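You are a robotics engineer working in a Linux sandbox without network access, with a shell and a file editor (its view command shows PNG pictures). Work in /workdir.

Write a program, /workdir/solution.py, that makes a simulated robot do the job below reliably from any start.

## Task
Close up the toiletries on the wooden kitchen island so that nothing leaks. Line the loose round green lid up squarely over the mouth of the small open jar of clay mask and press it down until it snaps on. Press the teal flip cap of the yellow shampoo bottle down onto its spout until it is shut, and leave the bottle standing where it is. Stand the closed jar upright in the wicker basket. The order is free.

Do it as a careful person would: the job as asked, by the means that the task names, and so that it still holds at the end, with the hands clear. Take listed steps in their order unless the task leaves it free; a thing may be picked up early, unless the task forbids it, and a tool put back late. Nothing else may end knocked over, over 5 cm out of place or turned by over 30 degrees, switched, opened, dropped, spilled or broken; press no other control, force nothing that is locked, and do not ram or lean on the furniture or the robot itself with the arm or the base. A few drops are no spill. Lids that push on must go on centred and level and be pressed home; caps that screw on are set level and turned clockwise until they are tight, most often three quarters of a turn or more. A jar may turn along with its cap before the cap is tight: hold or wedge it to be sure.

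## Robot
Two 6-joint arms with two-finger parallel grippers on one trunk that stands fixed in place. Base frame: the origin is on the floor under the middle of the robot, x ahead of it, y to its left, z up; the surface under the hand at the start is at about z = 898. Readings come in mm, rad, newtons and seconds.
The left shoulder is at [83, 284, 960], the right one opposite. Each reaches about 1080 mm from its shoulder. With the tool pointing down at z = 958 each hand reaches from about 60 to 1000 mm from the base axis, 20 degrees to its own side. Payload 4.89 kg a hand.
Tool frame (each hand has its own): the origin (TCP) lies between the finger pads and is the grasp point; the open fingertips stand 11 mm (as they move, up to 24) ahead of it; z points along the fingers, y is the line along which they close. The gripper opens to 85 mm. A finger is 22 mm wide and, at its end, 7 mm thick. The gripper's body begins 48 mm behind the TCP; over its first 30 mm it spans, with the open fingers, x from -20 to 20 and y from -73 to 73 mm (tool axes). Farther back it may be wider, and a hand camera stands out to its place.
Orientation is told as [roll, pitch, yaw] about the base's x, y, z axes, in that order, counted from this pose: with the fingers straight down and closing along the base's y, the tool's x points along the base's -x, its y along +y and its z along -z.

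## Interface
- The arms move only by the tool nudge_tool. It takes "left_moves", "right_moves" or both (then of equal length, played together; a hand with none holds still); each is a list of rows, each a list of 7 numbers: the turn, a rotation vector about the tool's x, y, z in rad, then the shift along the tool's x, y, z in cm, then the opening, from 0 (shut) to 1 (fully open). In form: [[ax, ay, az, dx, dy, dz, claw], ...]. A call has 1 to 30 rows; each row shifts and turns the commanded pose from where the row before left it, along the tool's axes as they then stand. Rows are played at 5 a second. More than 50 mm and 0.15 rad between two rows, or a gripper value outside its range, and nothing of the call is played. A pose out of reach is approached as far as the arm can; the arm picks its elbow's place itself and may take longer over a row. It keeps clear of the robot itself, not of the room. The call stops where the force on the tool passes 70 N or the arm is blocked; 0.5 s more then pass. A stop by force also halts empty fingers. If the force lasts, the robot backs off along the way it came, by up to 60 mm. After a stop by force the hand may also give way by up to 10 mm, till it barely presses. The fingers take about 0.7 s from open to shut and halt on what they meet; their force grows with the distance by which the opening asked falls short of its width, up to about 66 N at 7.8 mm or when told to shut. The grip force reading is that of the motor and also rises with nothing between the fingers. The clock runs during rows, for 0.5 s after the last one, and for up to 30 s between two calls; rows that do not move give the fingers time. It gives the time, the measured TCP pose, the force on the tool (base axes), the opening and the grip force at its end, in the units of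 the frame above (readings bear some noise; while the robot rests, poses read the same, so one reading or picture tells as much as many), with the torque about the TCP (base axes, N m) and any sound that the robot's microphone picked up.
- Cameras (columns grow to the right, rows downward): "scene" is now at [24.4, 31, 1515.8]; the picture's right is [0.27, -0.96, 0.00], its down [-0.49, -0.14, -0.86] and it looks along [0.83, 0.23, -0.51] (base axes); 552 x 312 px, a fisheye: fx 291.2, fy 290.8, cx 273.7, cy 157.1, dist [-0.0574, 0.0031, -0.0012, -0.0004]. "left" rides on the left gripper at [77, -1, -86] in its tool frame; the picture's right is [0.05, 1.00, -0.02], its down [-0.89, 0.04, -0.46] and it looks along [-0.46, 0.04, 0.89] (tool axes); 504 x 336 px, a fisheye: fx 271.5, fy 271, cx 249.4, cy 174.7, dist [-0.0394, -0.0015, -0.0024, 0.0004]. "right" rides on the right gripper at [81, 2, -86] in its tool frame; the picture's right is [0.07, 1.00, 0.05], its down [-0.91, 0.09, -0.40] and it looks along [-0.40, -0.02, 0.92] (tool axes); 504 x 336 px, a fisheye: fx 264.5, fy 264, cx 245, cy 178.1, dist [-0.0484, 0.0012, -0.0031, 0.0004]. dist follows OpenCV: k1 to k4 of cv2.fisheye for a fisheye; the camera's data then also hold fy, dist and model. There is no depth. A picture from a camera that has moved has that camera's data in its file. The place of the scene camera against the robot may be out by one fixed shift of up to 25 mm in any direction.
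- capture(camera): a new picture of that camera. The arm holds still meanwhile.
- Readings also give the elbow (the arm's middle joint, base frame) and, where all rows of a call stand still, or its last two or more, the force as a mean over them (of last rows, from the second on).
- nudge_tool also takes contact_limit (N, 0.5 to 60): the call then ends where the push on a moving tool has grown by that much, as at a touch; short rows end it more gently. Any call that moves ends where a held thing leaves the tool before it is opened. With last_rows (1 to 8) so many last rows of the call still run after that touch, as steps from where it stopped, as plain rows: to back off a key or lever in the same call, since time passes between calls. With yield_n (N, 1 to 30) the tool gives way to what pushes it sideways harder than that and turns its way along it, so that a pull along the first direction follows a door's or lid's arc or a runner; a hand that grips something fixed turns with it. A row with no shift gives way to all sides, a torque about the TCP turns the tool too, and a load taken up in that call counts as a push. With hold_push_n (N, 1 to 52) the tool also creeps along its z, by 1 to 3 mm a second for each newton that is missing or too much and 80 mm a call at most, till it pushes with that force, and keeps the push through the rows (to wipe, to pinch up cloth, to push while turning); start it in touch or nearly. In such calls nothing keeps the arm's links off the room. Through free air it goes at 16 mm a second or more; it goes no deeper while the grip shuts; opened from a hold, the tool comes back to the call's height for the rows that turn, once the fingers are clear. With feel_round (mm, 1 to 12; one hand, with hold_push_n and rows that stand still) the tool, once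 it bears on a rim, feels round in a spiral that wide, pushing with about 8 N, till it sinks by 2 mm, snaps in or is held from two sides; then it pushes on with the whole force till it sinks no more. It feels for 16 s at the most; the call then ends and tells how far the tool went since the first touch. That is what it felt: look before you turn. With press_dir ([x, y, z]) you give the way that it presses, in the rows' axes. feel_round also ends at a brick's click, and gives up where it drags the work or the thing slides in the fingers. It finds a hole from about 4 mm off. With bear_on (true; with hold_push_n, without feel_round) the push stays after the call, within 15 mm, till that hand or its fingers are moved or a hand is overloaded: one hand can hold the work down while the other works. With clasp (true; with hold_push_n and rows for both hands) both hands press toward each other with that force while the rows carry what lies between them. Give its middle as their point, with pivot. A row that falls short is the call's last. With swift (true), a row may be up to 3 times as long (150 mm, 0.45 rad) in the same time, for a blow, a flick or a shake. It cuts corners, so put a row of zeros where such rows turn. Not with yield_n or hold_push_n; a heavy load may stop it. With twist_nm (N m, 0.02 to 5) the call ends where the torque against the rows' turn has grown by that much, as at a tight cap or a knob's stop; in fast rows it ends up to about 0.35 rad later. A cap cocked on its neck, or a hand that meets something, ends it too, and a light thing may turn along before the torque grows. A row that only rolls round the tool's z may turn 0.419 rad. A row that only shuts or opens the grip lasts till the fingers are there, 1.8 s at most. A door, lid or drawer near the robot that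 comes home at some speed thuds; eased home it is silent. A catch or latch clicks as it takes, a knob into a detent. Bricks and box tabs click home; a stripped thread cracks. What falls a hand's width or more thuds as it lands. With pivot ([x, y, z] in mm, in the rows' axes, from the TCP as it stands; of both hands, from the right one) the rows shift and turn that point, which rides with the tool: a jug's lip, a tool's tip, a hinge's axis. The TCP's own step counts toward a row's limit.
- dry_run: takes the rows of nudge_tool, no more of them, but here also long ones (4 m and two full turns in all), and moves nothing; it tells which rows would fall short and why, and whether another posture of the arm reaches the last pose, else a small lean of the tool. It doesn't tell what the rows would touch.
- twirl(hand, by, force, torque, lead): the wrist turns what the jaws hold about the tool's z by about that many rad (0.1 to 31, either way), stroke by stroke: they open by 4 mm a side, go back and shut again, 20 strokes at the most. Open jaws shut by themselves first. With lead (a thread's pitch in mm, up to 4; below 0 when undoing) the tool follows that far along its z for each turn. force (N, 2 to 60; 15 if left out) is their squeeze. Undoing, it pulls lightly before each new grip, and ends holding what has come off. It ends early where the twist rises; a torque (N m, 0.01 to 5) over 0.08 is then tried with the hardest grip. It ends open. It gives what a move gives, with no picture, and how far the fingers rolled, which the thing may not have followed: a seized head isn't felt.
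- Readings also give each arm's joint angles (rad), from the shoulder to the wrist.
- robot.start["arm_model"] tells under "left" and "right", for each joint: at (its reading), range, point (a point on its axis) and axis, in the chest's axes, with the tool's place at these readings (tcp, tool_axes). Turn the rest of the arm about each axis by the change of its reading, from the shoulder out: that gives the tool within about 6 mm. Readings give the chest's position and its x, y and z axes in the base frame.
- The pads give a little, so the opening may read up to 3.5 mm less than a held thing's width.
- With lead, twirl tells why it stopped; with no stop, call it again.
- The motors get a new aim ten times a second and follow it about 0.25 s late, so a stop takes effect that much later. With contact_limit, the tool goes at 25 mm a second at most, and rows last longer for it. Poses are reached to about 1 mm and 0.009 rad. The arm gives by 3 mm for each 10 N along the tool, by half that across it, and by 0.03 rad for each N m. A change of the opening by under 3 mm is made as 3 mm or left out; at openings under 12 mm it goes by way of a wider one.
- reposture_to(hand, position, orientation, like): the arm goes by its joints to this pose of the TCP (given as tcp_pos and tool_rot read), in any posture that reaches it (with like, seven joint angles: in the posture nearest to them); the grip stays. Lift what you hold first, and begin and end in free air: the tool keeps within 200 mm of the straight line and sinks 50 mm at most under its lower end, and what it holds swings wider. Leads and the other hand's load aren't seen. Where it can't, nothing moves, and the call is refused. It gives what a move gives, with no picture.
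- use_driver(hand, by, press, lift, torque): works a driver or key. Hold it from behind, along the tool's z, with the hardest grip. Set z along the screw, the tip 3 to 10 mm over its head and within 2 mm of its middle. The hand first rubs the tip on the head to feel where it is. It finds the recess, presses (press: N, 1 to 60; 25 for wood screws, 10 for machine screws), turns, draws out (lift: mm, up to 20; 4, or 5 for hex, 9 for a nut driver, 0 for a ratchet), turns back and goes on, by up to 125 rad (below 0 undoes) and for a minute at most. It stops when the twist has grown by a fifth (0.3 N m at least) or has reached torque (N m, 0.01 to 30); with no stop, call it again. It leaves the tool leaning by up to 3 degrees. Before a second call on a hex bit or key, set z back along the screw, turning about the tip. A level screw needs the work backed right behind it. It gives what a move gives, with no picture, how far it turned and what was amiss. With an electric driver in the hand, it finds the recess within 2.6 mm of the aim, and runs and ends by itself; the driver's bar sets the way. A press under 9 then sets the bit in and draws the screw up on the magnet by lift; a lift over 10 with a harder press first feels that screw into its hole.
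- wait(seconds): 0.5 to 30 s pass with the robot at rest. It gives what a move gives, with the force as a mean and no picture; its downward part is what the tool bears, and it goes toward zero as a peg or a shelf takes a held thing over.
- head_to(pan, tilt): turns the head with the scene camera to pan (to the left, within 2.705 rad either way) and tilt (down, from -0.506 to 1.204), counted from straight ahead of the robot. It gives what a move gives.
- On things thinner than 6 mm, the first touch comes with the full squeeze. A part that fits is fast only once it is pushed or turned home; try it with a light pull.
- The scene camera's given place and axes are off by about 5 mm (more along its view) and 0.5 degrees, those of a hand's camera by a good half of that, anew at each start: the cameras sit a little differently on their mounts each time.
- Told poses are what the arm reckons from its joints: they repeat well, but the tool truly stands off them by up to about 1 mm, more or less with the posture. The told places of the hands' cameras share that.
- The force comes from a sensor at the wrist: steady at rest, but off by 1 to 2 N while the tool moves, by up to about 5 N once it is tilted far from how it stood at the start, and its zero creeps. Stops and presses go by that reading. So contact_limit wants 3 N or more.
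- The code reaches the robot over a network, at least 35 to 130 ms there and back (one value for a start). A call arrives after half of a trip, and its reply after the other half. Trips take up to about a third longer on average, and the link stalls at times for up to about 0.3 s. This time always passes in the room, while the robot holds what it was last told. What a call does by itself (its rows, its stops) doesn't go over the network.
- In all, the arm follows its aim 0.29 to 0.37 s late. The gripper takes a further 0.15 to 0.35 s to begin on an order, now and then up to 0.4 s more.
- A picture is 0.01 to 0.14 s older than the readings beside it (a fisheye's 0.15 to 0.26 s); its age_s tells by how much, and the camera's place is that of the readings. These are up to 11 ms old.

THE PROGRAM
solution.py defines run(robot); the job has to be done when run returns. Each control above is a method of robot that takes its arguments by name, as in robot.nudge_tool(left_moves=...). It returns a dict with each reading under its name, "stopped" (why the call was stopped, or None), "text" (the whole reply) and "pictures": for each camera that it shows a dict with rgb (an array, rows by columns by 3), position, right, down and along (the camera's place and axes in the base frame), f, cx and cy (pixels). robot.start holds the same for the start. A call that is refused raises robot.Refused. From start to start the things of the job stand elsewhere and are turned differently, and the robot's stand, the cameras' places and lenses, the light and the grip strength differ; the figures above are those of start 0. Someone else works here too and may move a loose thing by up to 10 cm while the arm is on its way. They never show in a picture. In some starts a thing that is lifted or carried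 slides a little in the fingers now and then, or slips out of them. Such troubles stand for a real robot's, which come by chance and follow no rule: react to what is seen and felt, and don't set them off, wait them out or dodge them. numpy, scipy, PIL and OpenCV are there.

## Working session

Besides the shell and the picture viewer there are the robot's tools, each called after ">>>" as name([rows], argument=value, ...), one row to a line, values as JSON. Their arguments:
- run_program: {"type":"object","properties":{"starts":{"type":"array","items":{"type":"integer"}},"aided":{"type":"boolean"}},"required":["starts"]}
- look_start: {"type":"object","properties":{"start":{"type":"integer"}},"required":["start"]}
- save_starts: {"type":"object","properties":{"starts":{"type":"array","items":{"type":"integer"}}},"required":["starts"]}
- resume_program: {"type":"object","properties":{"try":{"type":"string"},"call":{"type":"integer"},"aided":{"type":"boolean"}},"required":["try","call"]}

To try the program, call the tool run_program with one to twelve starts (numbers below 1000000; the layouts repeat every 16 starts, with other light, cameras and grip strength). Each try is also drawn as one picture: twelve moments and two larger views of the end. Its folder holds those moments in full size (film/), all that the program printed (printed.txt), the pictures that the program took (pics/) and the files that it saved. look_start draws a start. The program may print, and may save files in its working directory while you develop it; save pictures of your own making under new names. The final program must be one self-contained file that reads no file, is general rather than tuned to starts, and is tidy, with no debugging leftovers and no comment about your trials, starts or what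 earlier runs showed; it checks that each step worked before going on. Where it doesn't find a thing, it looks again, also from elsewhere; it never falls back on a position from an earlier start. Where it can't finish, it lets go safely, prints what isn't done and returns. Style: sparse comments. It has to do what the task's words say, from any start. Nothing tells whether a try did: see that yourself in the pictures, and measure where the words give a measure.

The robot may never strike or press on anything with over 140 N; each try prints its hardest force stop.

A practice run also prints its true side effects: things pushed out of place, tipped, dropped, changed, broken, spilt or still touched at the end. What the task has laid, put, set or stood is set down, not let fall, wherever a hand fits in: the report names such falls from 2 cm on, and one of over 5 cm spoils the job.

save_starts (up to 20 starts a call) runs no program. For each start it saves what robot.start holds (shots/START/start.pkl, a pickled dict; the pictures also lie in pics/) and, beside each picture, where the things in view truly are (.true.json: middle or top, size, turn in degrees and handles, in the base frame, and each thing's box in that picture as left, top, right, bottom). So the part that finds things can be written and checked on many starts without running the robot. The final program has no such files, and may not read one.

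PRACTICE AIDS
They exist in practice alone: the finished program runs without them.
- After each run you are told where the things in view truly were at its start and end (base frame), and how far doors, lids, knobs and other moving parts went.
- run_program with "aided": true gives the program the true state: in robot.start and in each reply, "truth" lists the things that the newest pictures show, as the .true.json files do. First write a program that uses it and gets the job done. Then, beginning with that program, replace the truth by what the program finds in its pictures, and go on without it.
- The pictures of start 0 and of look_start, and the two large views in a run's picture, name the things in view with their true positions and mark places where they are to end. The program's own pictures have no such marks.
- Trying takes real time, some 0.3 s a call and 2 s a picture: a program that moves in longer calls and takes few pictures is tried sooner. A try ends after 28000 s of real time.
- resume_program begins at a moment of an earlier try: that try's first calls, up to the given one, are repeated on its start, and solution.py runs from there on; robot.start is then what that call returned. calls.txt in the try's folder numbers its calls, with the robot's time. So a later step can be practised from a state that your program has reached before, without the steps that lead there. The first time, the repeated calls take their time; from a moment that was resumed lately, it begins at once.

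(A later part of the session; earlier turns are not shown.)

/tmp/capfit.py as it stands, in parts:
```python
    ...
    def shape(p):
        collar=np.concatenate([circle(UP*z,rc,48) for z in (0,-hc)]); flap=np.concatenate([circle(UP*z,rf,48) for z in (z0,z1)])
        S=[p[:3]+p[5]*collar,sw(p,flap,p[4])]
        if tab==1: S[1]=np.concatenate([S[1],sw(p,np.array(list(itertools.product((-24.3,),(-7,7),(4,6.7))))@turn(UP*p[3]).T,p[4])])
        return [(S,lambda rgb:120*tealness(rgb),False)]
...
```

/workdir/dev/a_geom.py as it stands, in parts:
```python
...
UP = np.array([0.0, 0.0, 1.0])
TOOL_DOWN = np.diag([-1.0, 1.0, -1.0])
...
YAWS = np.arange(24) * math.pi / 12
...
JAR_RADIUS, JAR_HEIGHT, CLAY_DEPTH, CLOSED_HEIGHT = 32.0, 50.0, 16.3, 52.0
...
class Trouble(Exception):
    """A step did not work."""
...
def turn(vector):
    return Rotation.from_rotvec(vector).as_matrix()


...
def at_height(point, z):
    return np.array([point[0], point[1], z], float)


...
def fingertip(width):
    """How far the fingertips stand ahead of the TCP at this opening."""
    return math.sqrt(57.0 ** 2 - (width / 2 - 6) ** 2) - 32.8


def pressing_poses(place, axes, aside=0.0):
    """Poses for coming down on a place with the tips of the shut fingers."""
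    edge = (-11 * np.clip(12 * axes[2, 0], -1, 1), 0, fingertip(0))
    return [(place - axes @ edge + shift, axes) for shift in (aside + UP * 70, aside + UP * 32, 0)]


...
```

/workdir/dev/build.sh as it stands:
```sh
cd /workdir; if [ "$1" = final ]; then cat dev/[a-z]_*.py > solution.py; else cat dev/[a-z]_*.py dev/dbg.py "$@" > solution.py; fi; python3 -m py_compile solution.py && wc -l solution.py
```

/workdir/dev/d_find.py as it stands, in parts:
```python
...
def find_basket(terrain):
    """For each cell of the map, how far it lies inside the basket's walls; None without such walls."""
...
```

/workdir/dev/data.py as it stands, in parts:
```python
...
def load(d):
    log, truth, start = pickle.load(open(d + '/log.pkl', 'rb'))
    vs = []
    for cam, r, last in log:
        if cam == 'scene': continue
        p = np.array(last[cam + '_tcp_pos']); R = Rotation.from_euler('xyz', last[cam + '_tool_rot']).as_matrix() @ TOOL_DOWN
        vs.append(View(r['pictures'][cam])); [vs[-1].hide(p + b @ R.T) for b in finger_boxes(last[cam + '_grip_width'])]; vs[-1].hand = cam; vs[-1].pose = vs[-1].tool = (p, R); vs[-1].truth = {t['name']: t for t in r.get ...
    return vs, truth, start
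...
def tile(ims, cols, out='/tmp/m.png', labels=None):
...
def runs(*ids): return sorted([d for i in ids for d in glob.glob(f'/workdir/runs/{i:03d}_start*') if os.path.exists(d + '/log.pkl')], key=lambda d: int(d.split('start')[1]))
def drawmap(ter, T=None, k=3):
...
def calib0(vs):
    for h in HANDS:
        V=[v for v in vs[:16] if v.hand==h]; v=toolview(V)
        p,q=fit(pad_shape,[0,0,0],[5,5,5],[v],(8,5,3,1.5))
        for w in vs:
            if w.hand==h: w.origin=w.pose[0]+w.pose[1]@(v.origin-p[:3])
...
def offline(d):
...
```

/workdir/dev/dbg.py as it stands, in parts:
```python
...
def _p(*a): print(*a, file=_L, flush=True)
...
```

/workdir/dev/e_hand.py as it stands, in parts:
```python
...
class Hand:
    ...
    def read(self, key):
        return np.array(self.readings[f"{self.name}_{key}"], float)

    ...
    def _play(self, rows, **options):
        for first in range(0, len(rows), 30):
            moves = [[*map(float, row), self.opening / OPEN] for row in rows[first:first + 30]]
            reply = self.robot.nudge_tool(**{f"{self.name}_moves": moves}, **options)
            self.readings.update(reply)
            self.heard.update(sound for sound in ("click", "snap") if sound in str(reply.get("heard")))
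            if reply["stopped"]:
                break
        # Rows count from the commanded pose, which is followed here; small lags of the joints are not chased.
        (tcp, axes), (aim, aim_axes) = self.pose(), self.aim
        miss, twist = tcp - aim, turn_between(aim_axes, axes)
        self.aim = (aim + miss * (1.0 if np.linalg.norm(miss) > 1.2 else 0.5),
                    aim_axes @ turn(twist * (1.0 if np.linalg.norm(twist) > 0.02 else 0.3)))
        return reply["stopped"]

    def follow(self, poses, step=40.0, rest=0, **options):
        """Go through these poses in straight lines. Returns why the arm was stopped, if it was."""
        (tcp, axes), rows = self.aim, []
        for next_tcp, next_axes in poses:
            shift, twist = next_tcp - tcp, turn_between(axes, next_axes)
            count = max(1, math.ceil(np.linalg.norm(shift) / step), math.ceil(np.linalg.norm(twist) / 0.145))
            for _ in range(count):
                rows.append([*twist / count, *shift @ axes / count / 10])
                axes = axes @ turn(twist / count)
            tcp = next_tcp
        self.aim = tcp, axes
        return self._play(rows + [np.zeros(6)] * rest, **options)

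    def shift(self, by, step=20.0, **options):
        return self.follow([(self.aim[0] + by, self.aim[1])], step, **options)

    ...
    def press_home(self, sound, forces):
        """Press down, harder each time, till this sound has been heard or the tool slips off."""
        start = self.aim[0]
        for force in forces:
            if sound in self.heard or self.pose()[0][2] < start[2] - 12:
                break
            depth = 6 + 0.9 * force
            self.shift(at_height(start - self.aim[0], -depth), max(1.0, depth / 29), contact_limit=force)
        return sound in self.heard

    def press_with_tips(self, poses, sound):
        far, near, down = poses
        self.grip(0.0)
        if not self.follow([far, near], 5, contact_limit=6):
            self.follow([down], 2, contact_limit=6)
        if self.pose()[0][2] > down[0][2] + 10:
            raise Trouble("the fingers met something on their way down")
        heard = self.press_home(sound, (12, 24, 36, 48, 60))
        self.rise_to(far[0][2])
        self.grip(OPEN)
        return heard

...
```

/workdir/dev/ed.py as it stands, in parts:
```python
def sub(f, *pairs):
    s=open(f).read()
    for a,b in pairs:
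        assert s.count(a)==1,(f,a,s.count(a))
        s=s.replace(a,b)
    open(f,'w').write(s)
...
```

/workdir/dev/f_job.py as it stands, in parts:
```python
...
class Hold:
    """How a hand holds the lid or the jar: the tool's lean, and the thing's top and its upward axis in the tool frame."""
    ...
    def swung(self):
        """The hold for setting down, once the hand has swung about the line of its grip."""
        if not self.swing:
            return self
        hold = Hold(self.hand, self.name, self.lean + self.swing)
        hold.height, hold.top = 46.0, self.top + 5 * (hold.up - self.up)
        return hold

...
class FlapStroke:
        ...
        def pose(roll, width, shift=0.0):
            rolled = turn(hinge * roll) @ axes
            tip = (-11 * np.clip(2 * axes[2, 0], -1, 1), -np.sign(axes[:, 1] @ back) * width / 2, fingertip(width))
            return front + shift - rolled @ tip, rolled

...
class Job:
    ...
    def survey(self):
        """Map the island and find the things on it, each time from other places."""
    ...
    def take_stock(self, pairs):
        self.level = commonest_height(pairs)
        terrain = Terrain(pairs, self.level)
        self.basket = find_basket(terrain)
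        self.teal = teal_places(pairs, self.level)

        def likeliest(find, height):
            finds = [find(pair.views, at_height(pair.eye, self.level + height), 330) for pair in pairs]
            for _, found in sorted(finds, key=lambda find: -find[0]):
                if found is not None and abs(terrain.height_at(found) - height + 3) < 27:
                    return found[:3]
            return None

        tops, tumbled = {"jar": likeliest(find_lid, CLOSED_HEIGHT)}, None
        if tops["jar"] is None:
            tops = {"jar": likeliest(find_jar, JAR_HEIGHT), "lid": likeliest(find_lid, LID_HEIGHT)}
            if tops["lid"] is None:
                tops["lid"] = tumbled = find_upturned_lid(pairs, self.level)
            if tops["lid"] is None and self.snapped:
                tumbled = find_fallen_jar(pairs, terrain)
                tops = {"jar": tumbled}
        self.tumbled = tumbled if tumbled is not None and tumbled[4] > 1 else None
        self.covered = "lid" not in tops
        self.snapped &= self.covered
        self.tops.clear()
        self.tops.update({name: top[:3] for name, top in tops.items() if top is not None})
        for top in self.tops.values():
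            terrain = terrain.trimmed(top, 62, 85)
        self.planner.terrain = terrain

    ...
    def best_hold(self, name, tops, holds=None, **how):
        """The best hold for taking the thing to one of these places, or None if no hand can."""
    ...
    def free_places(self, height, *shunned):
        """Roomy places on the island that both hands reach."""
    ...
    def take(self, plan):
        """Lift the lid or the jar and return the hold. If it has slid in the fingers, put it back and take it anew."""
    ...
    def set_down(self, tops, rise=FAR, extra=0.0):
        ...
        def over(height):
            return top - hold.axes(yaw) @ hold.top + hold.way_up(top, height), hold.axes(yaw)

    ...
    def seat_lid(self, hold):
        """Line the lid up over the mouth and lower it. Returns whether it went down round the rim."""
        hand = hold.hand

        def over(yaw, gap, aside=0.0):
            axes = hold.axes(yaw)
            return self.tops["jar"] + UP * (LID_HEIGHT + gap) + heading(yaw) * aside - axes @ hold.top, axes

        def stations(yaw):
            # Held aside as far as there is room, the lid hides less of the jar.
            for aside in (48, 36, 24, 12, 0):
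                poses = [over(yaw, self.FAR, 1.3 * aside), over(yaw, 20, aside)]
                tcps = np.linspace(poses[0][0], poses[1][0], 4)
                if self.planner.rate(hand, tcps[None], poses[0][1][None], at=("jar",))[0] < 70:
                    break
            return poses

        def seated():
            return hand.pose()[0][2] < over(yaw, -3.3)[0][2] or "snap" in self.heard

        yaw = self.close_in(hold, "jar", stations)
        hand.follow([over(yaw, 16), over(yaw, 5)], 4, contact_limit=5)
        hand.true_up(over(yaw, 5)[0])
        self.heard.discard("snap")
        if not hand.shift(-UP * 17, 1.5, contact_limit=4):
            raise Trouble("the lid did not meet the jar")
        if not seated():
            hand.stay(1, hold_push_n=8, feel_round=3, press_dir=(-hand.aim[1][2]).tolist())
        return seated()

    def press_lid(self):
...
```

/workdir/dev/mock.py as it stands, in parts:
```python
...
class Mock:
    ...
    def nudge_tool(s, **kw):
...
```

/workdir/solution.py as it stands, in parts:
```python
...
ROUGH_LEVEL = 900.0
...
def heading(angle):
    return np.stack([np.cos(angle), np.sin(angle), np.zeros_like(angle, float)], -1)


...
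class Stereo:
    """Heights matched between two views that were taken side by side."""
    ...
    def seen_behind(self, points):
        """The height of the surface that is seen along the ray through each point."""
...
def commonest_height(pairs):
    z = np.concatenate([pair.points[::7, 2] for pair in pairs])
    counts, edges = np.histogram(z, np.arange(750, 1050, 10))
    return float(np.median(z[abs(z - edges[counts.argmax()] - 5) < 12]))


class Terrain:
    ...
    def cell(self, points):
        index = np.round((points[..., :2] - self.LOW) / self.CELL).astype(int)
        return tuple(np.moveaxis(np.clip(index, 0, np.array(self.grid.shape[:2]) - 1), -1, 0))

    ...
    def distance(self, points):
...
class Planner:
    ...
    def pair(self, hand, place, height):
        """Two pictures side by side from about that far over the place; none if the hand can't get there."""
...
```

View /tmp/m.png

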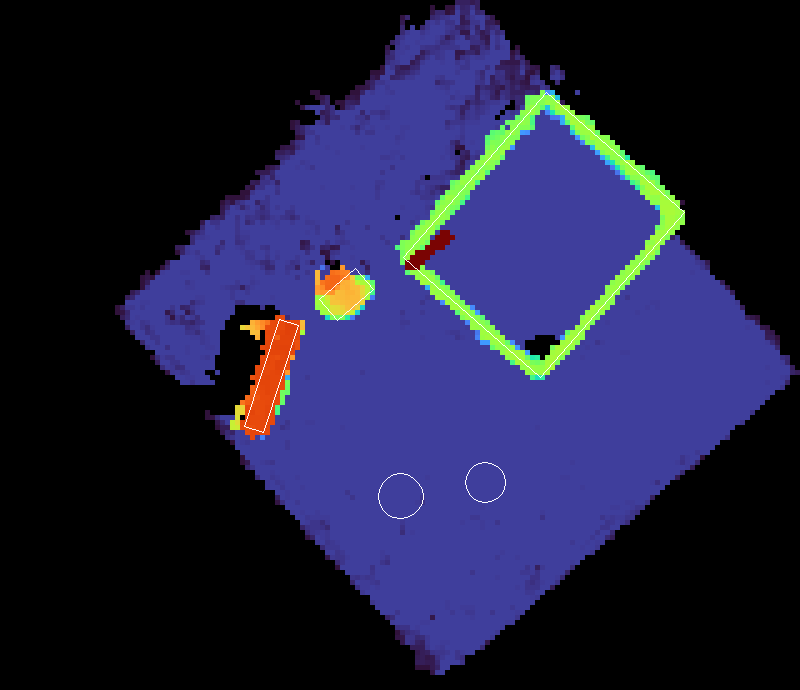

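```bash
cd /workdir && cat > /tmp/a2.py <<'E'
import re,glob,numpy as np
num=lambda s:np.array([float(x) for x in re.findall(r'-?\d+\.?\d*(?:e-?\d+)?',s)])
np.set_printoptions(precision=1,suppress=True)
for f in sorted(glob.glob('/workdir/runs/0[12]*/trace.txt')):
    if int(f.split('/')[-2][:3])<18: continue
    L=open(f).read().split('\n'); z=None; out=[]
    for l in L:
        if '>> begin' in l: z=num(re.search(r'\[([^]]*)\]',l)[1]); out=[]
        m=re.match(r"\d+ t\d+ [lr] (\d+) \{'contact_limit': (12|24|36|48|60)\} \[([^]]*)\]",l)
        if m:
            F=int(m[2]); n=int(m[1]); r=re.search(r'row (\d+)',l); d=(6+.9*F)*(int(r[1]) if r else n)/n
            P=num(m[3]); P0=P if not out else P0
            out.append(f"{F}N:{d:.0f}mm"+('' if r else '(nostop)')+('*' if 'heard' in l else ''))
        if ('>> press_flap' in l or '>> press_lid' in l) and out:
            print(f.split('/')[-2], l.split()[1], f"tilt {np.arccos(min(1,-z[2]/10)):.2f}", z[:2], *out, P-P0); out=[]
E
python3 /tmp/a2.py | sort -k2,2 -k4,4n
```

```text
021_start43 press_flap tilt 0.00 [0. 0.] 12N:8mm 24N:17mm* [ 0.4 -0.1 -3.1]
021_start44 press_flap tilt 0.00 [0. 0.] 12N:8mm 24N:15mm 36N:23mm 48N:33mm* [ 0.   0.4 -3.4]
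021_start63 press_flap tilt 0.00 [0. 0.] 12N:11mm* [0. 0. 0.]
022_start12 press_flap tilt 0.00 [0. 0.] 12N:12mm* [0. 0. 0.]
022_start15 press_flap tilt 0.00 [0. 0.] 12N:11mm* [0. 0. 0.]
024_start70 press_flap tilt 0.00 [0. 0.] 12N:11mm* [0. 0. 0.]
024_start75 press_flap tilt 0.00 [0. 0.] 12N:10mm* [0. 0. 0.]
021_start32 press_flap tilt 0.25 [2.  1.4] 12N:12mm* [0. 0. 0.]
021_start48 press_flap tilt 0.25 [2.  1.4] 12N:11mm* [0. 0. 0.]
022_start0 press_flap tilt 0.25 [2.  1.4] 12N:13mm* [0. 0. 0.]
024_start64 press_flap tilt 0.25 [2.  1.4] 12N:10mm 24N:19mm* [-0.2 -0.6 -3.1]
021_start52 press_flap tilt 0.40 [ 3.2 -2.2] 12N:10mm 24N:18mm 36N:28mm* [ 0.5  0.1 -2.9]
024_start68 press_flap tilt 0.40 [ 3.2 -2.2] 12N:12mm* [0. 0. 0.]
021_start40 press_flap tilt 0.45 [3.4 2.7] 12N:12mm* [0. 0. 0.]
022_start7 press_flap tilt 0.45 [ 3.6 -2.5] 12N:11mm 24N:21mm* [ 0.  -0.2 -2.8]
024_start71 press_flap tilt 0.45 [ 3.6 -2.5] 12N:11mm* [0. 0. 0.]
024_start72 press_flap tilt 0.45 [3.4 2.7] 12N:12mm* [0. 0. 0.]
021_start35 press_flap tilt 0.49 [ 4.5 -1.5] 12N:15mm* [0. 0. 0.]
021_start41 press_flap tilt 0.55 [ 3.7 -3.7] 12N:12mm 24N:20mm* [ 0.2 -0.5 -3. ]
024_start67 press_flap tilt 0.55 [ 4.4 -2.9] 12N:12mm 24N:19mm* [ 0.2 -0.4 -2.4]
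024_start73 press_flap tilt 0.55 [ 3.6 -3.7] 12N:14mm* [0. 0. 0.]
021_start50 press_flap tilt 0.59 [ 4.5 -3.3] 12N:12mm* [0. 0. 0.]
024_start66 press_flap tilt 0.59 [ 4.6 -3.3] 12N:12mm* [0. 0. 0.]
024_start69 press_flap tilt 0.59 [ 3.7 -4.2] 12N:10mm 24N:20mm 36N:28mm* [-0.3 -0.1 -3.4]
029_start216 press_flap tilt 0.59 [ 3.5 -4.4] 12N:10mm 24N:19mm 36N:29mm* [-0.9 -0.2 -3.5]
022_start1 press_flap tilt 0.64 [ 4.1 -4.4] 12N:11mm 24N:19mm 36N:29mm* [-1.3  0.  -3.2]
024_start65 press_flap tilt 0.64 [ 4.1 -4.5] 12N:13mm* [0. 0. 0.]
021_start49 press_flap tilt 0.71 [ 4.4 -4.8] 12N:13mm* [0. 0. 0.]
021_start42 press_flap tilt 0.75 [6.7 1.4] 12N:10mm 24N:19mm 36N:28mm 48N:38mm 60N:58mm* [-7.1 -0.5 -5.4]
022_start13 press_flap tilt 0.75 [5.4 4.2] 12N:13mm* [0. 0. 0.]
024_start74 press_flap tilt 0.75 [6.7 1.5] 12N:10mm 24N:19mm 36N:28mm* [-1.2  0.1 -3.5]
021_start32 press_lid tilt 0.00 [0. 0.] 12N:9mm 24N:15mm* [-0.4 -0.3 -1.1]
021_start35 press_lid tilt 0.00 [0. 0.] 12N:9mm 24N:16mm* [-0.3  0.3 -1. ]
021_start40 press_lid tilt 0.00 [0. 0.] 12N:9mm 24N:15mm 36N:22mm* [-0.5  0.2 -1.2]
021_start41 press_lid tilt 0.00 [0. 0.] 12N:9mm 24N:15mm 36N:20mm 48N:30mm* [ 0.3  0.1 -1.3]
021_start48 press_lid tilt 0.00 [0. 0.] 12N:8mm 24N:14mm 36N:22mm* [ 0.1 -0.1 -1.3]
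021_start49 press_lid tilt 0.00 [0. 0.] 12N:9mm 24N:17mm* [-0.2  0.1 -1.1]
021_start50 press_lid tilt 0.00 [0. 0.] 12N:9mm 24N:16mm* [-0.1  0.  -1.5]
021_start63 press_lid tilt 0.00 [0. 0.] 12N:8mm 24N:14mm 36N:20mm* [-0.2  0.  -1.5]
022_start0 press_lid tilt 0.00 [0. 0.] 12N:8mm 24N:15mm 36N:22mm 48N:30mm 60N:36mm [ 1.4  0.6 -0.1]
022_start0 press_lid tilt 0.00 [0. 0.] 12N:8mm 24N:15mm 36N:22mm 48N:30mm 60N:36mm [ 1.6  1.1 -0.2]
022_start0 press_lid tilt 0.00 [0. 0.] 12N:9mm 24N:15mm 36N:22mm 48N:30mm 60N:36mm [ 2.7  1.  -0.7]
022_start1 press_lid tilt 0.00 [0. 0.] 12N:7mm 24N:14mm* [ 0.   0.3 -1.2]
022_start12 press_lid tilt 0.00 [0. 0.] 12N:8mm 24N:15mm 36N:22mm* [-0.1  0.1 -1.3]
022_start13 press_lid tilt 0.00 [0. 0.] 12N:9mm 24N:16mm 36N:23mm* [-0.1 -0.2 -1. ]
022_start15 press_lid tilt 0.00 [0. 0.] 12N:8mm 24N:14mm* [-0.2 -0.2 -1.2]
023_start0 press_lid tilt 0.00 [0. 0.] 12N:9mm* [0. 0. 0.]
023_start2 press_lid tilt 0.00 [0. 0.] 12N:9mm 24N:16mm 36N:24mm* [ 0.3 -0.1 -1.2]
023_start4 press_lid tilt 0.00 [0. 0.] 12N:8mm 24N:14mm* [-0.2  0.3 -1.1]
023_start9 press_lid tilt 0.00 [0. 0.] 12N:9mm 24N:16mm* [-0.3  0.  -1.6]
024_start65 press_lid tilt 0.00 [0. 0.] 12N:9mm 24N:15mm 36N:24mm* [ 0.3 -0.2 -1.1]
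024_start66 press_lid tilt 0.00 [0. 0.] 12N:8mm 24N:15mm 36N:22mm 48N:31mm* [ 0.1  0.1 -1.3]
024_start67 press_lid tilt 0.00 [0. 0.] 12N:9mm 24N:17mm* [ 0.9  0.2 -1.1]
024_start69 press_lid tilt 0.00 [0. 0.] 12N:9mm 24N:16mm* [-0.3  0.2 -1.3]
024_start75 press_lid tilt 0.00 [0. 0.] 12N:8mm 24N:12mm 36N:19mm* [-0.1  0.1 -1.4]
027_start0 press_lid tilt 0.00 [0. 0.] 12N:9mm* [0. 0. 0.]
027_start2 press_lid tilt 0.00 [0. 0.] 12N:9mm 24N:15mm 36N:23mm* [ 0.1 -0.5 -1.1]
027_start4 press_lid tilt 0.00 [0. 0.] 12N:9mm 24N:15mm 36N:20mm* [ 0.   0.1 -0.9]
027_start9 press_lid tilt 0.00 [0. 0.] 12N:9mm 24N:15mm* [-0.2  0.3 -1.1]
029_start216 press_lid tilt 0.00 [0. 0.] 12N:8mm 24N:14mm 36N:20mm 48N:30mm* [ 1.1 -0.1 -1.4]
022_start0 press_lid tilt 0.20 [2. 0.] 12N:9mm 24N:16mm 36N:24mm 48N:31mm 60N:38mm [ 1.1  0.6 -1.2]
```

```bash
cd /workdir && cat > /tmp/x.py <<'E'


def run(robot):
    np.set_printoptions(precision=2, suppress=True, linewidth=200)
    r = robot.start
    axes = Rotation.from_euler("xyz", r['left_tool_rot']).as_matrix() @ TOOL_DOWN
    total = 0
    for d in (0, 10, 10, 10, 5, 5, 4, 4, 4, 4):
        total += d
        r = robot.nudge_tool(left_moves=[[0, 0, 0, *map(float, -UP * d / 50 @ axes), 0]] * 5)
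        print(total, r['left_tcp_pos'], r['left_force'], r['left_joint angles'], r['left_elbow'], [k for k in r if 'leant' in k], r.get('heard'), r['stopped'])
        if r['stopped'] or any('leant' in k for k in r): break
E
cat dev/a_geom.py /tmp/x.py > solution.py
```

```text
(no output)
```

>>> resume_program(try="021_start42", call=107, aided=true)

```text
start 42: the program ran to its end; ended at 222 s after 9 calls; force stops 0; side effects: pies and tarts cookbook is still touched; shampoo bottle lid is still touched; picture: runs/034_start42/film.png
truly, at the start (base frame, mm): clay mask jar middle [624.0, -181.0, 921.0], turned 176.0 degrees; junior shampoo bottle flip lid middle [947.0, 61.0, 1112.0], turned to 103.3 degrees (shut 0.0, open 150.0); cart basket top [1020.0, -274.0, 902.0], turned 49.0 degrees; lid middle [602.0, -45.0, 901.0], turned -54.0 degrees
truly, at the end (base frame, mm): clay mask jar middle [624.0, -181.0, 921.0], turned 176.0 degrees; junior shampoo bottle flip lid middle [921.0, 39.0, 1097.0], turned to -0.0 degrees (shut 0.0, open 150.0); junior shampoo bottle middle [923.0, 41.0, 994.0], turned -49.0 degrees; pies and tarts cookbook middle [796.0, 163.0, 1022.0], turned -108.0 degrees; wicker basket middle [1020.0, -274.0, 965.0], turned 49.0 degrees; lid middle [602.0, -45.0, 901.0], turned -54.0 degrees; left island basket middle [832.0, 112.0, 693.0], slid to 0.0 (shut 0.0, open 240.0)
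truly, parts that move: junior shampoo bottle flip lid turns from 0 (shut) to 150 (open) degrees: 103.3 at the start, -0 to 103.3 on the way, -0 at the end; left island basket slides from 0 (shut) to 240 (open) mm: 0 at the start, 0 to 0 on the way, 0 at the end
0 [902.8, 30.6, 1129.0] [0.1, 0.1, 5.7] [0.391, 0.82, 0.0, 0.827, 2.412, 1.976, -2.691] [345.0, 295.1, 1250.1] [] None None
10 [901.7, 30.5, 1128.6] [0.6, -0.9, 18.9] [0.393, 0.817, 0.0, 0.846, 2.442, 1.979, -2.691] [343.0, 295.0, 1251.1] [] None None
20 [900.2, 30.4, 1127.7] [1.1, -2.1, 33.2] [0.393, 0.81, 0.0, 0.869, 2.477, 1.981, -2.693] [342.2, 295.9, 1253.1] [] None None
30 [899.2, 30.1, 1127.1] [1.7, -3.0, 46.1] [0.394, 0.808, 0.0, 0.887, 2.505, 1.984, -2.693] [341.0, 296.1, 1254.1] [] None None
35 [898.6, 29.9, 1127.1] [1.9, -3.8, 53.3] [0.394, 0.806, 0.0, 0.895, 2.522, 1.986, -2.693] [339.9, 295.1, 1254.0] [] None None
40 [898.4, 30.1, 1124.7] [0.6, -3.1, 56.3] [0.396, 0.806, 0.0, 0.902, 2.531, 1.988, -2.695] [339.9, 295.1, 1254.0] [] click None
44 [897.9, 29.8, 1124.5] [0.3, -3.5, 61.9] [0.396, 0.806, 0.0, 0.908, 2.543, 1.99, -2.695] [339.9, 295.1, 1254.0] [] None None
48 [897.2, 29.5, 1124.3] [-0.1, -3.5, 67.2] [0.398, 0.805, 0.0, 0.915, 2.555, 1.991, -2.695] [339.9, 295.0, 1255.0] [] None None
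52 [898.8, 28.9, 1125.2] [-0.1, 0.7, 0.6] [0.398, 0.803, 0.0, 0.918, 2.564, 1.993, -2.695] [338.8, 295.1, 1255.1] ['the left forearm leant on something, up to 23 N'] None stopped in row 5 (left hand): the arm was blocked (forearm on something outside); the commanded pose is now the measured one
```

```bash
cd /workdir && cp bak/final028.py solution.py && grep -h -o "the arm was blocked[^;]*" runs/*/trace.txt | cut -c1-80 | sort | uniq -c; grep -h -o "hand): .*" runs/0[12]*/trace.txt | cut -c1-70 | sed 's/[0-9.]\+/N/g' | sort | uniq -c | sort -rn | head -20; cat dev/ed.py
cat > /tmp/a3.py <<'E'
exec(open('/workdir/dev/data.py').read())
import multiprocessing as mp
cv2.setNumThreads(1)
def foot(g,c,size,yaw):
    d=g[...,:2]-np.array(c[:2]); u=d@heading(yaw)[:2]; v=d@heading(yaw+math.pi/2)[:2]
    if size[0]==size[1]: return np.hypot(u,v)-size[0]/2
    a,b=abs(u)-size[0]/2,abs(v)-size[1]/2
    return np.hypot(np.maximum(a,0),np.maximum(b,0))+np.minimum(np.maximum(a,b),0)
class T2(Terrain):
    def _heights(self, pair, pairs):
        points = pair.points[pair.points[:, 2] > self.level - 25]
        points = points[((points[:, :2] > self.LOW) & (points[:, :2] < self.HIGH - self.CELL)).all(1)]
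        raised = points[:, 2] > self.level + 12
        votes = np.zeros(len(points)); hollow=np.zeros(len(points))
        under = points[raised].copy(); under[:,2]=self.level+0.7*(under[:,2]-self.level)
        for other in pairs:
            gap = points[raised, 2] - other.seen_behind(points[raised])
            votes[raised] += 1.0 * (abs(gap) < 14) - (gap > 14)
            hollow[raised] += under[:,2]-other.seen_behind(under)>14
        points = points[~raised | (votes > (hollow>1))]
        cells = np.ravel_multi_index(self.cell(points), self.grid.shape[:2])
        order = np.lexsort((-points[:, 2], cells))
        cells, first, count = np.unique(cells[order], return_index=True, return_counts=True)
        heights = np.full(self.grid.shape[:2], np.nan)
        heights.flat[cells[count > 3]] = points[order[first[count > 3] + 3], 2] - self.level
        return heights
def one(d):
    vs,T,st=load(d); calib0(vs); T={}
    for v in vs[15::-1]: T.update(v.truth)
    pairs=[Stereo(a,b,ROUGH_LEVEL) for a,b in zip(vs[:16:2],vs[1:16:2])]; lev=commonest_height(pairs); s=d[14:].ljust(13)
    for C in (Terrain,T2):
        ter=C(pairs,lev); g=ter.grid; H=np.zeros(g.shape[:2]); miss=(0,'')
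        for n,t in T.items():
            if 'foot_top_z' not in t or t['foot_top_z'][1]<lev+25: continue
            f=foot(g,t['centre'],t['size'],math.radians(t['yaw'])); h=t['foot_top_z'][1]-lev
            H=np.maximum(H,(f<(50 if 'shampoo' in n else 24))*(h+40*('shampoo' in n)))
            if 'bottle' in n or 'jar' in n: continue
            m=(f<0)&((f>-8)|('basket' not in n)); miss=max(miss,(round(float(ter.distance(g[m]+UP*h).max())),n[-12:]))
        ex=np.nan_to_num(ter.heights)-H
        s+=f" | false>40 {(ex>40).sum():3d} >150 {(ex>150).sum():3d} max {np.nanmax(ter.heights):.0f} miss {miss}".ljust(62)
    return s
with mp.Pool(2) as p:
    for s in p.imap(one,runs(18,21,24)): print(s)
E
time python3 /tmp/a3.py
```

```text
      5 the arm was blocked (forearm on something outside)
    621 hand): touch
     18 hand): the force on the tool changed by as much as was asked; the comm
     10 hand): the held thing left the tool; the commanded pose is now the mea
      7 hand): the held thing left the tool
      5 hand): the arm was blocked (forearm on something outside)
      2 hand): it sank and bears again, or is held from two sides
def sub(f, *pairs):
    s=open(f).read()
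    for a,b in pairs:
        assert s.count(a)==1,(f,a,s.count(a))
        s=s.replace(a,b)
    open(f,'w').write(s)
def between(f,a,b,new):
    s=open(f).read(); i=s.index(a); j=s.index(b,i) if b else len(s)
    open(f,'w').write(s[:i]+new+s[j:])
018_start32   | false>40   1 >150   0 max 232 miss (10, 'ineapple can')     | false>40   1 >150   0 max 232 miss (10, 'ineapple can')    
021_start32   | false>40   1 >150   0 max 231 miss (10, 'ineapple can')     | false>40   1 >150   0 max 231 miss (10, 'ineapple can')    
018_start33   | false>40   1 >150   0 max 224 miss (23, 'icker basket')     | false>40   0 >150   0 max 224 miss (23, 'icker basket')    
018_start34   | false>40   2 >150   0 max 232 miss (18, 'ach soda can')     | false>40   2 >150   0 max 232 miss (18, 'ach soda can')    
018_start35   | false>40   0 >150   0 max 216 miss (15, 'icker basket')     | false>40   0 >150   0 max 216 miss (15, 'icker basket')    
021_start35   | false>40   4 >150   0 max 224 miss (12, 'icker basket')     | false>40   0 >150   0 max 224 miss (12, 'icker basket')    
018_start36   | false>40   4 >150   1 max 264 miss (15, 'icker basket')     | false>40   4 >150   1 max 264 miss (15, 'icker basket')    
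018_start37   | false>40 116 >150  88 max 216 miss (17, 'icker basket')     | false>40 114 >150  88 max 216 miss (17, 'icker basket')    
018_start38   | false>40   0 >150   0 max 224 miss (10, 'icker basket')     | false>40   0 >150   0 max 224 miss (10, 'icker basket')    
018_start39   | false>40   0 >150   0 max 216 miss (15, 'icker basket')     | false>40   0 >150   0 max 216 miss (15, 'icker basket')    
021_start40   | false>40   1 >150   0 max 224 miss (12, 'ach soda can')     | false>40   1 >150   0 max 224 miss (12, 'ach soda can')    
021_start41   | false>40   0 >150   0 max 232 miss (36, 'icker basket')     | false>40   0 >150   0 max 232 miss (36, 'icker basket')    
018_start42   | false>40  14 >150  11 max 253 miss (15, 'icker basket')     | false>40  14 >150  11 max 253 miss (15, 'icker basket')    
021_start42   | false>40  38 >150  37 max 336 miss (11, 'rts cookbook')     | false>40   9 >150   8 max 252 miss (11, 'rts cookbook')    
021_start43   | false>40 125 >150   0 max 224 miss (32, 'bag of penne')     | false>40 124 >150   0 max 224 miss (32, 'bag of penne')    
021_start44   | false>40   0 >150   0 max 238 miss (35, 'mug')              | false>40   0 >150   0 max 238 miss (35, 'mug')             
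018_start45   | false>40   0 >150   0 max 224 miss (11, 'icker basket')     | false>40   0 >150   0 max 224 miss (11, 'icker basket')    
018_start46   | false>40   5 >150   0 max 232 miss (10, 'icker basket')     | false>40   5 >150   0 max 232 miss (10, 'icker basket')    
018_start47   | false>40   4 >150   1 max 216 miss (7, 'icker basket')      | false>40   3 >150   0 max 216 miss (7, 'icker basket')     
021_start48   | false>40   5 >150   0 max 232 miss (8, 'oot beer can')      | false>40   0 >150   0 max 232 miss (8, 'oot beer can')     
021_start49   | false>40   0 >150   0 max 224 miss (19, 'icker basket')     | false>40   0 >150   0 max 224 miss (19, 'icker basket')    
021_start50   | false>40   3 >150   0 max 232 miss (15, 'icker basket')     | false>40   3 >150   0 max 224 miss (15, 'icker basket')    
021_start52   | false>40  17 >150   2 max 256 miss (10, 'paghetti box')     | false>40  15 >150   2 max 256 miss (10, 'paghetti box')    
021_start63   | false>40   7 >150   2 max 224 miss (5, 'icker basket')      | false>40   7 >150   2 max 224 miss (5, 'icker basket')     
024_start64   | false>40   3 >150   3 max 232 miss (10, 'icker basket')     | false>40   3 >150   3 max 232 miss (10, 'icker basket')    
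024_start65   | false>40   0 >150   0 max 224 miss (11, 'icker basket')     | false>40   0 >150   0 max 224 miss (11, 'icker basket')    
024_start66   | false>40   0 >150   0 max 224 miss (10, 'ach soda can')     | false>40   0 >150   0 max 224 miss (10, 'ach soda can')    
024_start67   | false>40   1 >150   0 max 231 miss (18, 'icker basket')     | false>40   1 >150   0 max 231 miss (18, 'icker basket')    
024_start68   | false>40  11 >150   3 max 264 miss (11, 'icker basket')     | false>40  11 >150   3 max 264 miss (11, 'icker basket')    
024_start69   | false>40 132 >150 106 max 216 miss (53, 'icker basket')     | false>40 132 >150 106 max 216 miss (53, 'icker basket')    
024_start70   | false>40   0 >150   0 max 232 miss (8, 'icker basket')      | false>40   0 >150   0 max 232 miss (8, 'icker basket')     
024_start71   | false>40   0 >150   0 max 215 miss (11, 'icker basket')     | false>40   0 >150   0 max 215 miss (11, 'icker basket')    
024_start72   | false>40   1 >150   0 max 224 miss (12, 'ach soda can')     | false>40   0 >150   0 max 224 miss (12, 'ach soda can')    
024_start73   | false>40   0 >150   0 max 232 miss (12, 'icker basket')     | false>40   0 >150   0 max 232 miss (12, 'icker basket')    
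024_start74   | false>40   3 >150   3 max 256 miss (12, 'icker basket')     | false>40   3 >150   3 max 256 miss (12, 'icker basket')    
024_start75   | false>40 121 >150   0 max 224 miss (34, 'bag of penne')     | false>40 121 >150   0 max 224 miss (34, 'bag of penne')    
real	0m58.181s
user	1m36.965s
sys	0m14.322s
```

```bash
cd /workdir && cat > /tmp/a4.py <<'E'
exec(open('/workdir/dev/data.py').read())
ims=[];ps=[]
for d in ('024_start69','024_start75','021_start41'):
    job,vs,T=offline('/workdir/runs/'+d); ims.append(drawmap(job.planner.terrain,T,3)); ps.append(vs[6].rgb); print(list(T))
tile(ims+ps,3)
E
python3 /tmp/a4.py
```

```text
['clay mask jar', 'junior shampoo bottle flip lid', 'cart basket', 'wicker basket', 'junior shampoo bottle', 'diced tomatoes can', 'lid']
['clay mask jar', 'junior shampoo bottle flip lid', 'cart basket', 'wicker basket', 'lid', 'junior shampoo bottle', 'bag of penne']
['clay mask jar', 'junior shampoo bottle flip lid', 'cart basket', 'wicker basket', 'junior shampoo bottle', 'chili can', 'lid']
```

View /tmp/m.png

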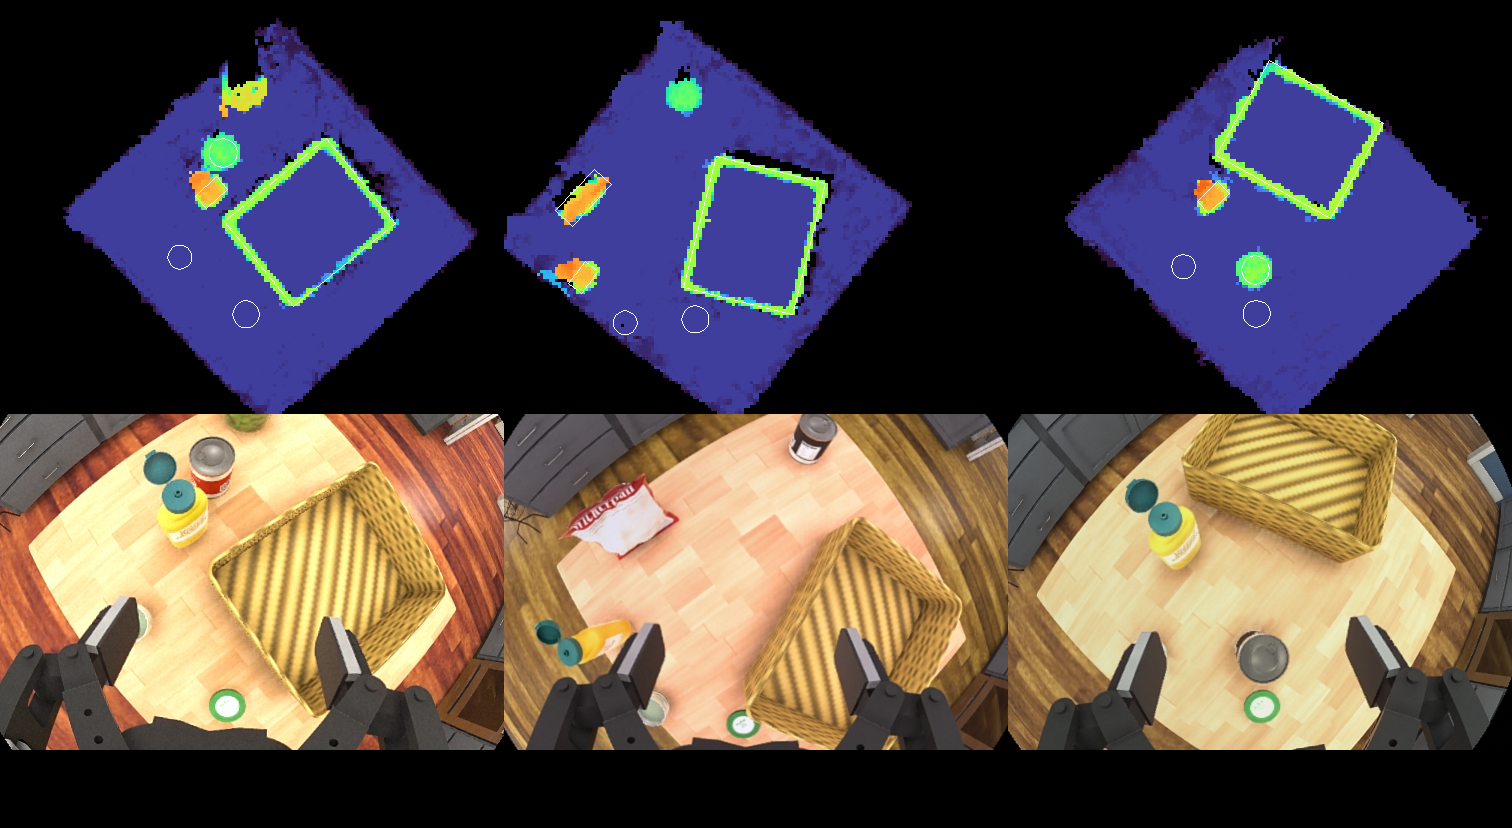

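```bash
cd /workdir && python3 - <<'E'
exec(open('dev/ed.py').read())
sub('dev/c_map.py',
("""        raised = points[:, 2] > self.level + 12
        votes = np.zeros(len(points))
        for other in pairs:
            gap = points[raised, 2] - other.seen_behind(points[raised])
            votes[raised] += 1.0 * (abs(gap) < 14) - (gap > 14)
        points = points[~raised | (votes > 0)]
""",
"""        # A raised point counts if more pairs see it than see through it; one with nothing under it needs a further vote.
        flat, raised = points[points[:, 2] <= self.level + 12], points[points[:, 2] > self.level + 12]
        gaps, gaps_under = (np.array([places[:, 2] - other.seen_behind(places) for other in pairs])
                            for places in (raised, raised - 0.3 * (raised - self.level) * UP))
        votes = (abs(gaps) < 14).sum(0) - (gaps > 14).sum(0) - ((gaps_under > 14).sum(0) > 1)
        points = np.concatenate([flat, raised[votes > 0]])
"""))
sub('dev/a_geom.py',
('''    """Poses for coming down on a place with the tips of the shut fingers."""
    edge = (-11 * np.clip(12 * axes[2, 0], -1, 1), 0, fingertip(0))
    return [(place - axes @ edge + shift, axes) for shift in (aside + UP * 70, aside + UP * 32, 0)]
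''',
'''    """Poses for coming down on a place with the tips of the shut fingers; last, that to which a hard press bends the wrist."""
    edge = (-11 * np.clip(12 * axes[2, 0], -1, 1), 0, fingertip(0))
    bent = turn(0.2 * np.cross(axes[:, 2], UP)) @ axes
    poses = [(place - axes @ edge + shift, axes) for shift in (aside + UP * 70, aside + UP * 32, 0)]
    return poses + [(place - bent @ edge - UP * 6, bent)]
'''))
sub('dev/e_hand.py',
("""        return reply["stopped"]
""","""        if "blocked" in str(reply["stopped"]):
            raise Trouble("the arm met something")
        return reply["stopped"]
"""),
("""        start = self.aim[0]
        for force in forces:""","""        start, axes = self.aim
        for force in forces:"""),
("""            self.shift(at_height(start - self.aim[0], -depth), max(1.0, depth / 29), contact_limit=force)
""","""            self.follow([(at_height(start, self.aim[0][2] - depth), axes)], max(1.0, depth / 29), contact_limit=force)
"""),
("far, near, down = poses","far, near, down, _ = poses"),
("    def follow(self, poses, step=40.0, rest=0, **options):","    def follow(self, poses, step=40.0, **options):"),
("self._play(rows + [np.zeros(6)] * rest, **options)","self._play(rows, **options)"))
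sub('dev/f_job.py',
("""        self.basket = find_basket(terrain)
""","""        self.basket = find_basket(terrain)
        if self.basket is not None:
            walls = abs(self.basket - 2) < 5
            terrain.heights[walls] = np.fmax(terrain.heights[walls], np.nanmedian(terrain.heights[walls]))
"""),
("""        def seated():
            return hand.pose()[0][2] < over(yaw, -3.3)[0][2] or "snap" in self.heard
""","""        def sunk(depth):
            return hand.pose()[0][2] < over(yaw, -depth)[0][2] or "snap" in self.heard
"""),
("        if not seated():\n","        if not sunk(5.3):\n"),
("        return seated()\n","        return sunk(3.3)\n"))
E
grep -n "rest=" dev/[a-z]_*.py; sh dev/build.sh; time python3 dev/synth.py run 0 160
```

```text
1602 solution.py
0 ['(bring)'] [590. -95.] [904. -53.] [819. 286.] [1030. -308.]
1 ['(bring)', 'no stow'] [ 561. -158.] [939. -26.] [565.  19.] [ 992. -259.]
19 ['(bring)'] [603.   2.] [916. 276.] [798. 363.] [ 979. -291.]
22 ['(bring)'] [541.  25.] [900. 102.] [741. 353.] [1025. -147.]
39 ['(bring)'] [578. -25.] [815. 145.] [829. 395.] [1000. -129.]
65 ['(bring)'] [541. -49.] [986. 184.] [802. 208.] [ 942. -203.]
87 ['(bring)'] [570. -80.] [692. 276.] [831. 182.] [ 942. -292.]
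89 ['(bring)'] [ 557. -125.] [952. 218.] [836. 279.] [ 889. -431.]
112 ['(bring)'] [ 579. -102.] [754. 159.] [821. 295.] [991. -71.]
118 ['(bring)'] [601.  19.] [943. 125.] [771. 462.] [ 918. -294.]
122 ['(bring)'] [ 587. -126.] [945. 212.] [860. 182.] [ 891. -404.]
154 ['(bring)', 'no stow'] [ 559. -118.] [958.   8.] [822. 305.] [ 918. -250.]
157 ['(bring)'] [552.  -7.] [841. 430.] [721. 415.] [1060. -129.]
real	4m40.803s
user	8m54.118s
sys	0m17.349s
```

```bash
cd /workdir && cat > dev/faults2.py <<'E'


_n = collections.Counter()
_init = Job.__init__
def _init2(s, r): _init(s, r); s.shut = True
Job.__init__ = _init2
_stow = Job.stow_jar
def _tip(s, holds):
    places = s.free_places(46.0)
    s.hold = s.take(s.best_hold('jar', places, holds)).swung()
    s.set_down(places); _p('  ** tipped'); s.survey()
def _stow2(s):
    if _n['x']: return _stow(s)
    _n['x'] = 1
    s.tumbled = np.array([*s.tops['jar'], 0, 0, CLOSED_HEIGHT])
    _tip(s, [Hold(h, 'jar', lean, YAWS, 1.5) for h in s.hands for lean in np.arange(-1.05, -0.4, 0.1)])
    if s.robot.start['head pan, tilt'][0] < 0 and s.tumbled is not None:
        way = s.tumbled[3]
        holds = [Hold(h, 'jar', lean, np.array([yaw]), sw) for h in s.hands for yaw, sw in ((way, -1.67), (way + math.pi, 1.67)) for lean in np.arange(-1.05, 0.7, 0.1) if abs(lean + sw) < 1.11]
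        if s.best_hold('jar', s.free_places(46.0), holds): _tip(s, holds)
Job.stow_jar = _stow2
E
sh dev/build.sh dev/faults2.py
```

```text
1623 solution.py
```

>>> run_program(starts=[0,2,4,8,9,13], aided=true)

```text
start 0: the program ran to its end; ended at 438 s after 249 calls; force stops 0; side effects: none; picture: runs/035_start0/film.png
truly, at the start (base frame, mm): clay mask jar middle [736.0, 425.0, 922.0], turned -27.0 degrees; junior shampoo bottle flip lid middle [875.0, 423.0, 1112.0], turned to 110.0 degrees (shut 0.0, open 150.0); lid middle [540.0, 51.0, 903.0], turned -35.0 degrees
truly, at the end (base frame, mm): clay mask jar middle [839.0, 16.0, 928.0], turned -153.0 degrees; junior shampoo bottle flip lid middle [875.0, 423.0, 1112.0], turned to 110.0 degrees (shut 0.0, open 150.0); cart basket top [870.0, 35.0, 904.0], turned -26.0 degrees
truly, parts that move: junior shampoo bottle flip lid turns from 0 (shut) to 150 (open) degrees: 110 at the start, 110 to 110 on the way, 110 at the end; right island basket slides from 0 (shut) to 240 (open) mm: 0 at the start, 0 to 0 on the way, 0 at the end; left island basket slides from 0 (shut) to 240 (open) mm: 0 at the start, 0 to 0 on the way, 0 at the end
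Done.

start 2: the program ran to its end; ended at 718 s after 431 calls; force stops 0; side effects: none; picture: runs/035_start2/film.png
truly, at the start (base frame, mm): clay mask jar middle [720.0, 40.0, 932.0], turned 52.0 degrees; junior shampoo bottle flip lid middle [965.0, 238.0, 1122.0], turned to 106.6 degrees (shut 0.0, open 150.0); cart basket top [930.0, -261.0, 913.0], turned -142.0 degrees; lid middle [584.0, -41.0, 912.0], turned -46.0 degrees
truly, at the end (base frame, mm): clay mask jar middle [903.0, -223.0, 938.0], turned -132.0 degrees; junior shampoo bottle flip lid middle [965.0, 238.0, 1122.0], turned to 106.6 degrees (shut 0.0, open 150.0); cart basket top [930.0, -261.0, 913.0], turned -142.0 degrees
truly, parts that move: junior shampoo bottle flip lid turns from 0 (shut) to 150 (open) degrees: 106.6 at the start, 106.6 to 106.6 on the way, 106.6 at the end; right island basket slides from 0 (shut) to 240 (open) mm: 0 at the start, 0 to 0 on the way, 0 at the end; left island basket slides from 0 (shut) to 240 (open) mm: 0 at the start, 0 to 0 on the way, 0 at the end
Trouble in trying to stand the closed jar in the basket: the jar found nothing to stand on
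Done.

start 4: the program ran to its end; ended at 670 s after 401 calls; force stops 0; side effects: none; picture: runs/035_start4/film.png
truly, at the start (base frame, mm): clay mask jar middle [653.0, -119.0, 917.0], turned -74.0 degrees; junior shampoo bottle flip lid middle [856.0, 63.0, 1101.0], turned to 131.2 degrees (shut 0.0, open 150.0); cart basket top [912.0, -259.0, 899.0], turned 120.0 degrees; spaghetti box middle [676.0, 113.0, 1023.0], turned -115.0 degrees; lid middle [530.0, -87.0, 897.0], turned -46.0 degrees
truly, at the end (base frame, mm): clay mask jar middle [871.0, -255.0, 923.0], turned -129.0 degrees; junior shampoo bottle flip lid middle [856.0, 63.0, 1101.0], turned to 131.2 degrees (shut 0.0, open 150.0); cart basket top [912.0, -259.0, 899.0], turned 120.0 degrees
truly, parts that move: junior shampoo bottle flip lid turns from 0 (shut) to 150 (open) degrees: 131.2 at the start, 131.2 to 131.2 on the way, 131.2 at the end; right island basket slides from 0 (shut) to 240 (open) mm: 0 at the start, 0 to 0 on the way, 0 at the end; left island basket slides from 0 (shut) to 240 (open) mm: 0 at the start, 0 to 0 on the way, 0 at the end
Trouble in trying to stand the closed jar in the basket: the jar does not stay in sight
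Trouble in trying to stand the closed jar in the basket: the jar is not in sight
Done.

start 8: the program ran to its end; ended at 776 s after 457 calls; force stops 0; side effects: none; picture: runs/035_start8/film.png
truly, at the start (base frame, mm): clay mask jar middle [681.0, -222.0, 924.0], turned 177.0 degrees; junior shampoo bottle flip lid middle [875.0, -32.0, 1108.0], turned to 132.7 degrees (shut 0.0, open 150.0); cart basket top [866.0, -376.0, 905.0], turned -48.0 degrees; lid middle [535.0, -172.0, 904.0], turned -52.0 degrees
truly, at the end (base frame, mm): clay mask jar middle [840.0, -399.0, 930.0], turned 120.0 degrees; junior shampoo bottle flip lid middle [875.0, -32.0, 1108.0], turned to 132.7 degrees (shut 0.0, open 150.0); cart basket top [866.0, -376.0, 905.0], turned -48.0 degrees
truly, parts that move: junior shampoo bottle flip lid turns from 0 (shut) to 150 (open) degrees: 132.7 at the start, 132.7 to 132.7 on the way, 132.7 at the end; right island basket slides from 0 (shut) to 240 (open) mm: 0 at the start, 0 to 0 on the way, 0 at the end; left island basket slides from 0 (shut) to 240 (open) mm: 0 at the start, 0 to 0 on the way, 0 at the end
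Trouble in trying to stand the closed jar in the basket: the jar found nothing to stand on
Done.

start 9: the program ran to its end; ended at 615 s after 355 calls; force stops 0; side effects: none; picture: runs/035_start9/film.png
truly, at the start (base frame, mm): clay mask jar middle [685.0, 128.0, 932.0], turned -59.0 degrees; junior shampoo bottle flip lid middle [894.0, 74.0, 1118.0], turned to 124.3 degrees (shut 0.0, open 150.0); lid middle [559.0, -67.0, 912.0], turned -42.0 degrees; chili can middle [676.0, -64.0, 962.0], turned 45.0 degrees
truly, at the end (base frame, mm): junior shampoo bottle flip lid middle [894.0, 74.0, 1118.0], turned to 124.3 degrees (shut 0.0, open 150.0); cart basket top [1024.0, -182.0, 913.0], turned 151.0 degrees
truly, parts that move: junior shampoo bottle flip lid turns from 0 (shut) to 150 (open) degrees: 124.3 at the start, 124.3 to 124.3 on the way, 124.3 at the end; right island basket slides from 0 (shut) to 240 (open) mm: 0 at the start, 0 to 0 on the way, 0 at the end; left island basket slides from 0 (shut) to 240 (open) mm: 0 at the start, 0 to 0 on the way, 0 at the end
Trouble in trying to stand the closed jar in the basket: the jar does not stay in sight
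Done.

start 13: the program ran to its end; ended at 605 s after 359 calls; force stops 0; side effects: none; picture: runs/035_start13/film.png
truly, at the start (base frame, mm): clay mask jar middle [723.0, -13.0, 925.0], turned -12.0 degrees; junior shampoo bottle flip lid middle [982.0, -46.0, 1107.0], turned to 139.2 degrees (shut 0.0, open 150.0); pineapple can middle [621.0, -246.0, 955.0], turned 84.0 degrees
truly, at the end (base frame, mm): junior shampoo bottle flip lid middle [982.0, -46.0, 1107.0], turned to 139.2 degrees (shut 0.0, open 150.0); cart basket top [908.0, -431.0, 906.0], turned 139.0 degrees
truly, parts that move: junior shampoo bottle flip lid turns from 0 (shut) to 150 (open) degrees: 139.2 at the start, 139.2 to 139.2 on the way, 139.2 at the end; right island basket slides from 0 (shut) to 240 (open) mm: 0 at the start, 0 to 0 on the way, 0 at the end; left island basket slides from 0 (shut) to 240 (open) mm: 0 at the start, 0 to 0 on the way, 0 at the end
Trouble in trying to stand the closed jar in the basket: the jar does not stay in sight
Done.
```

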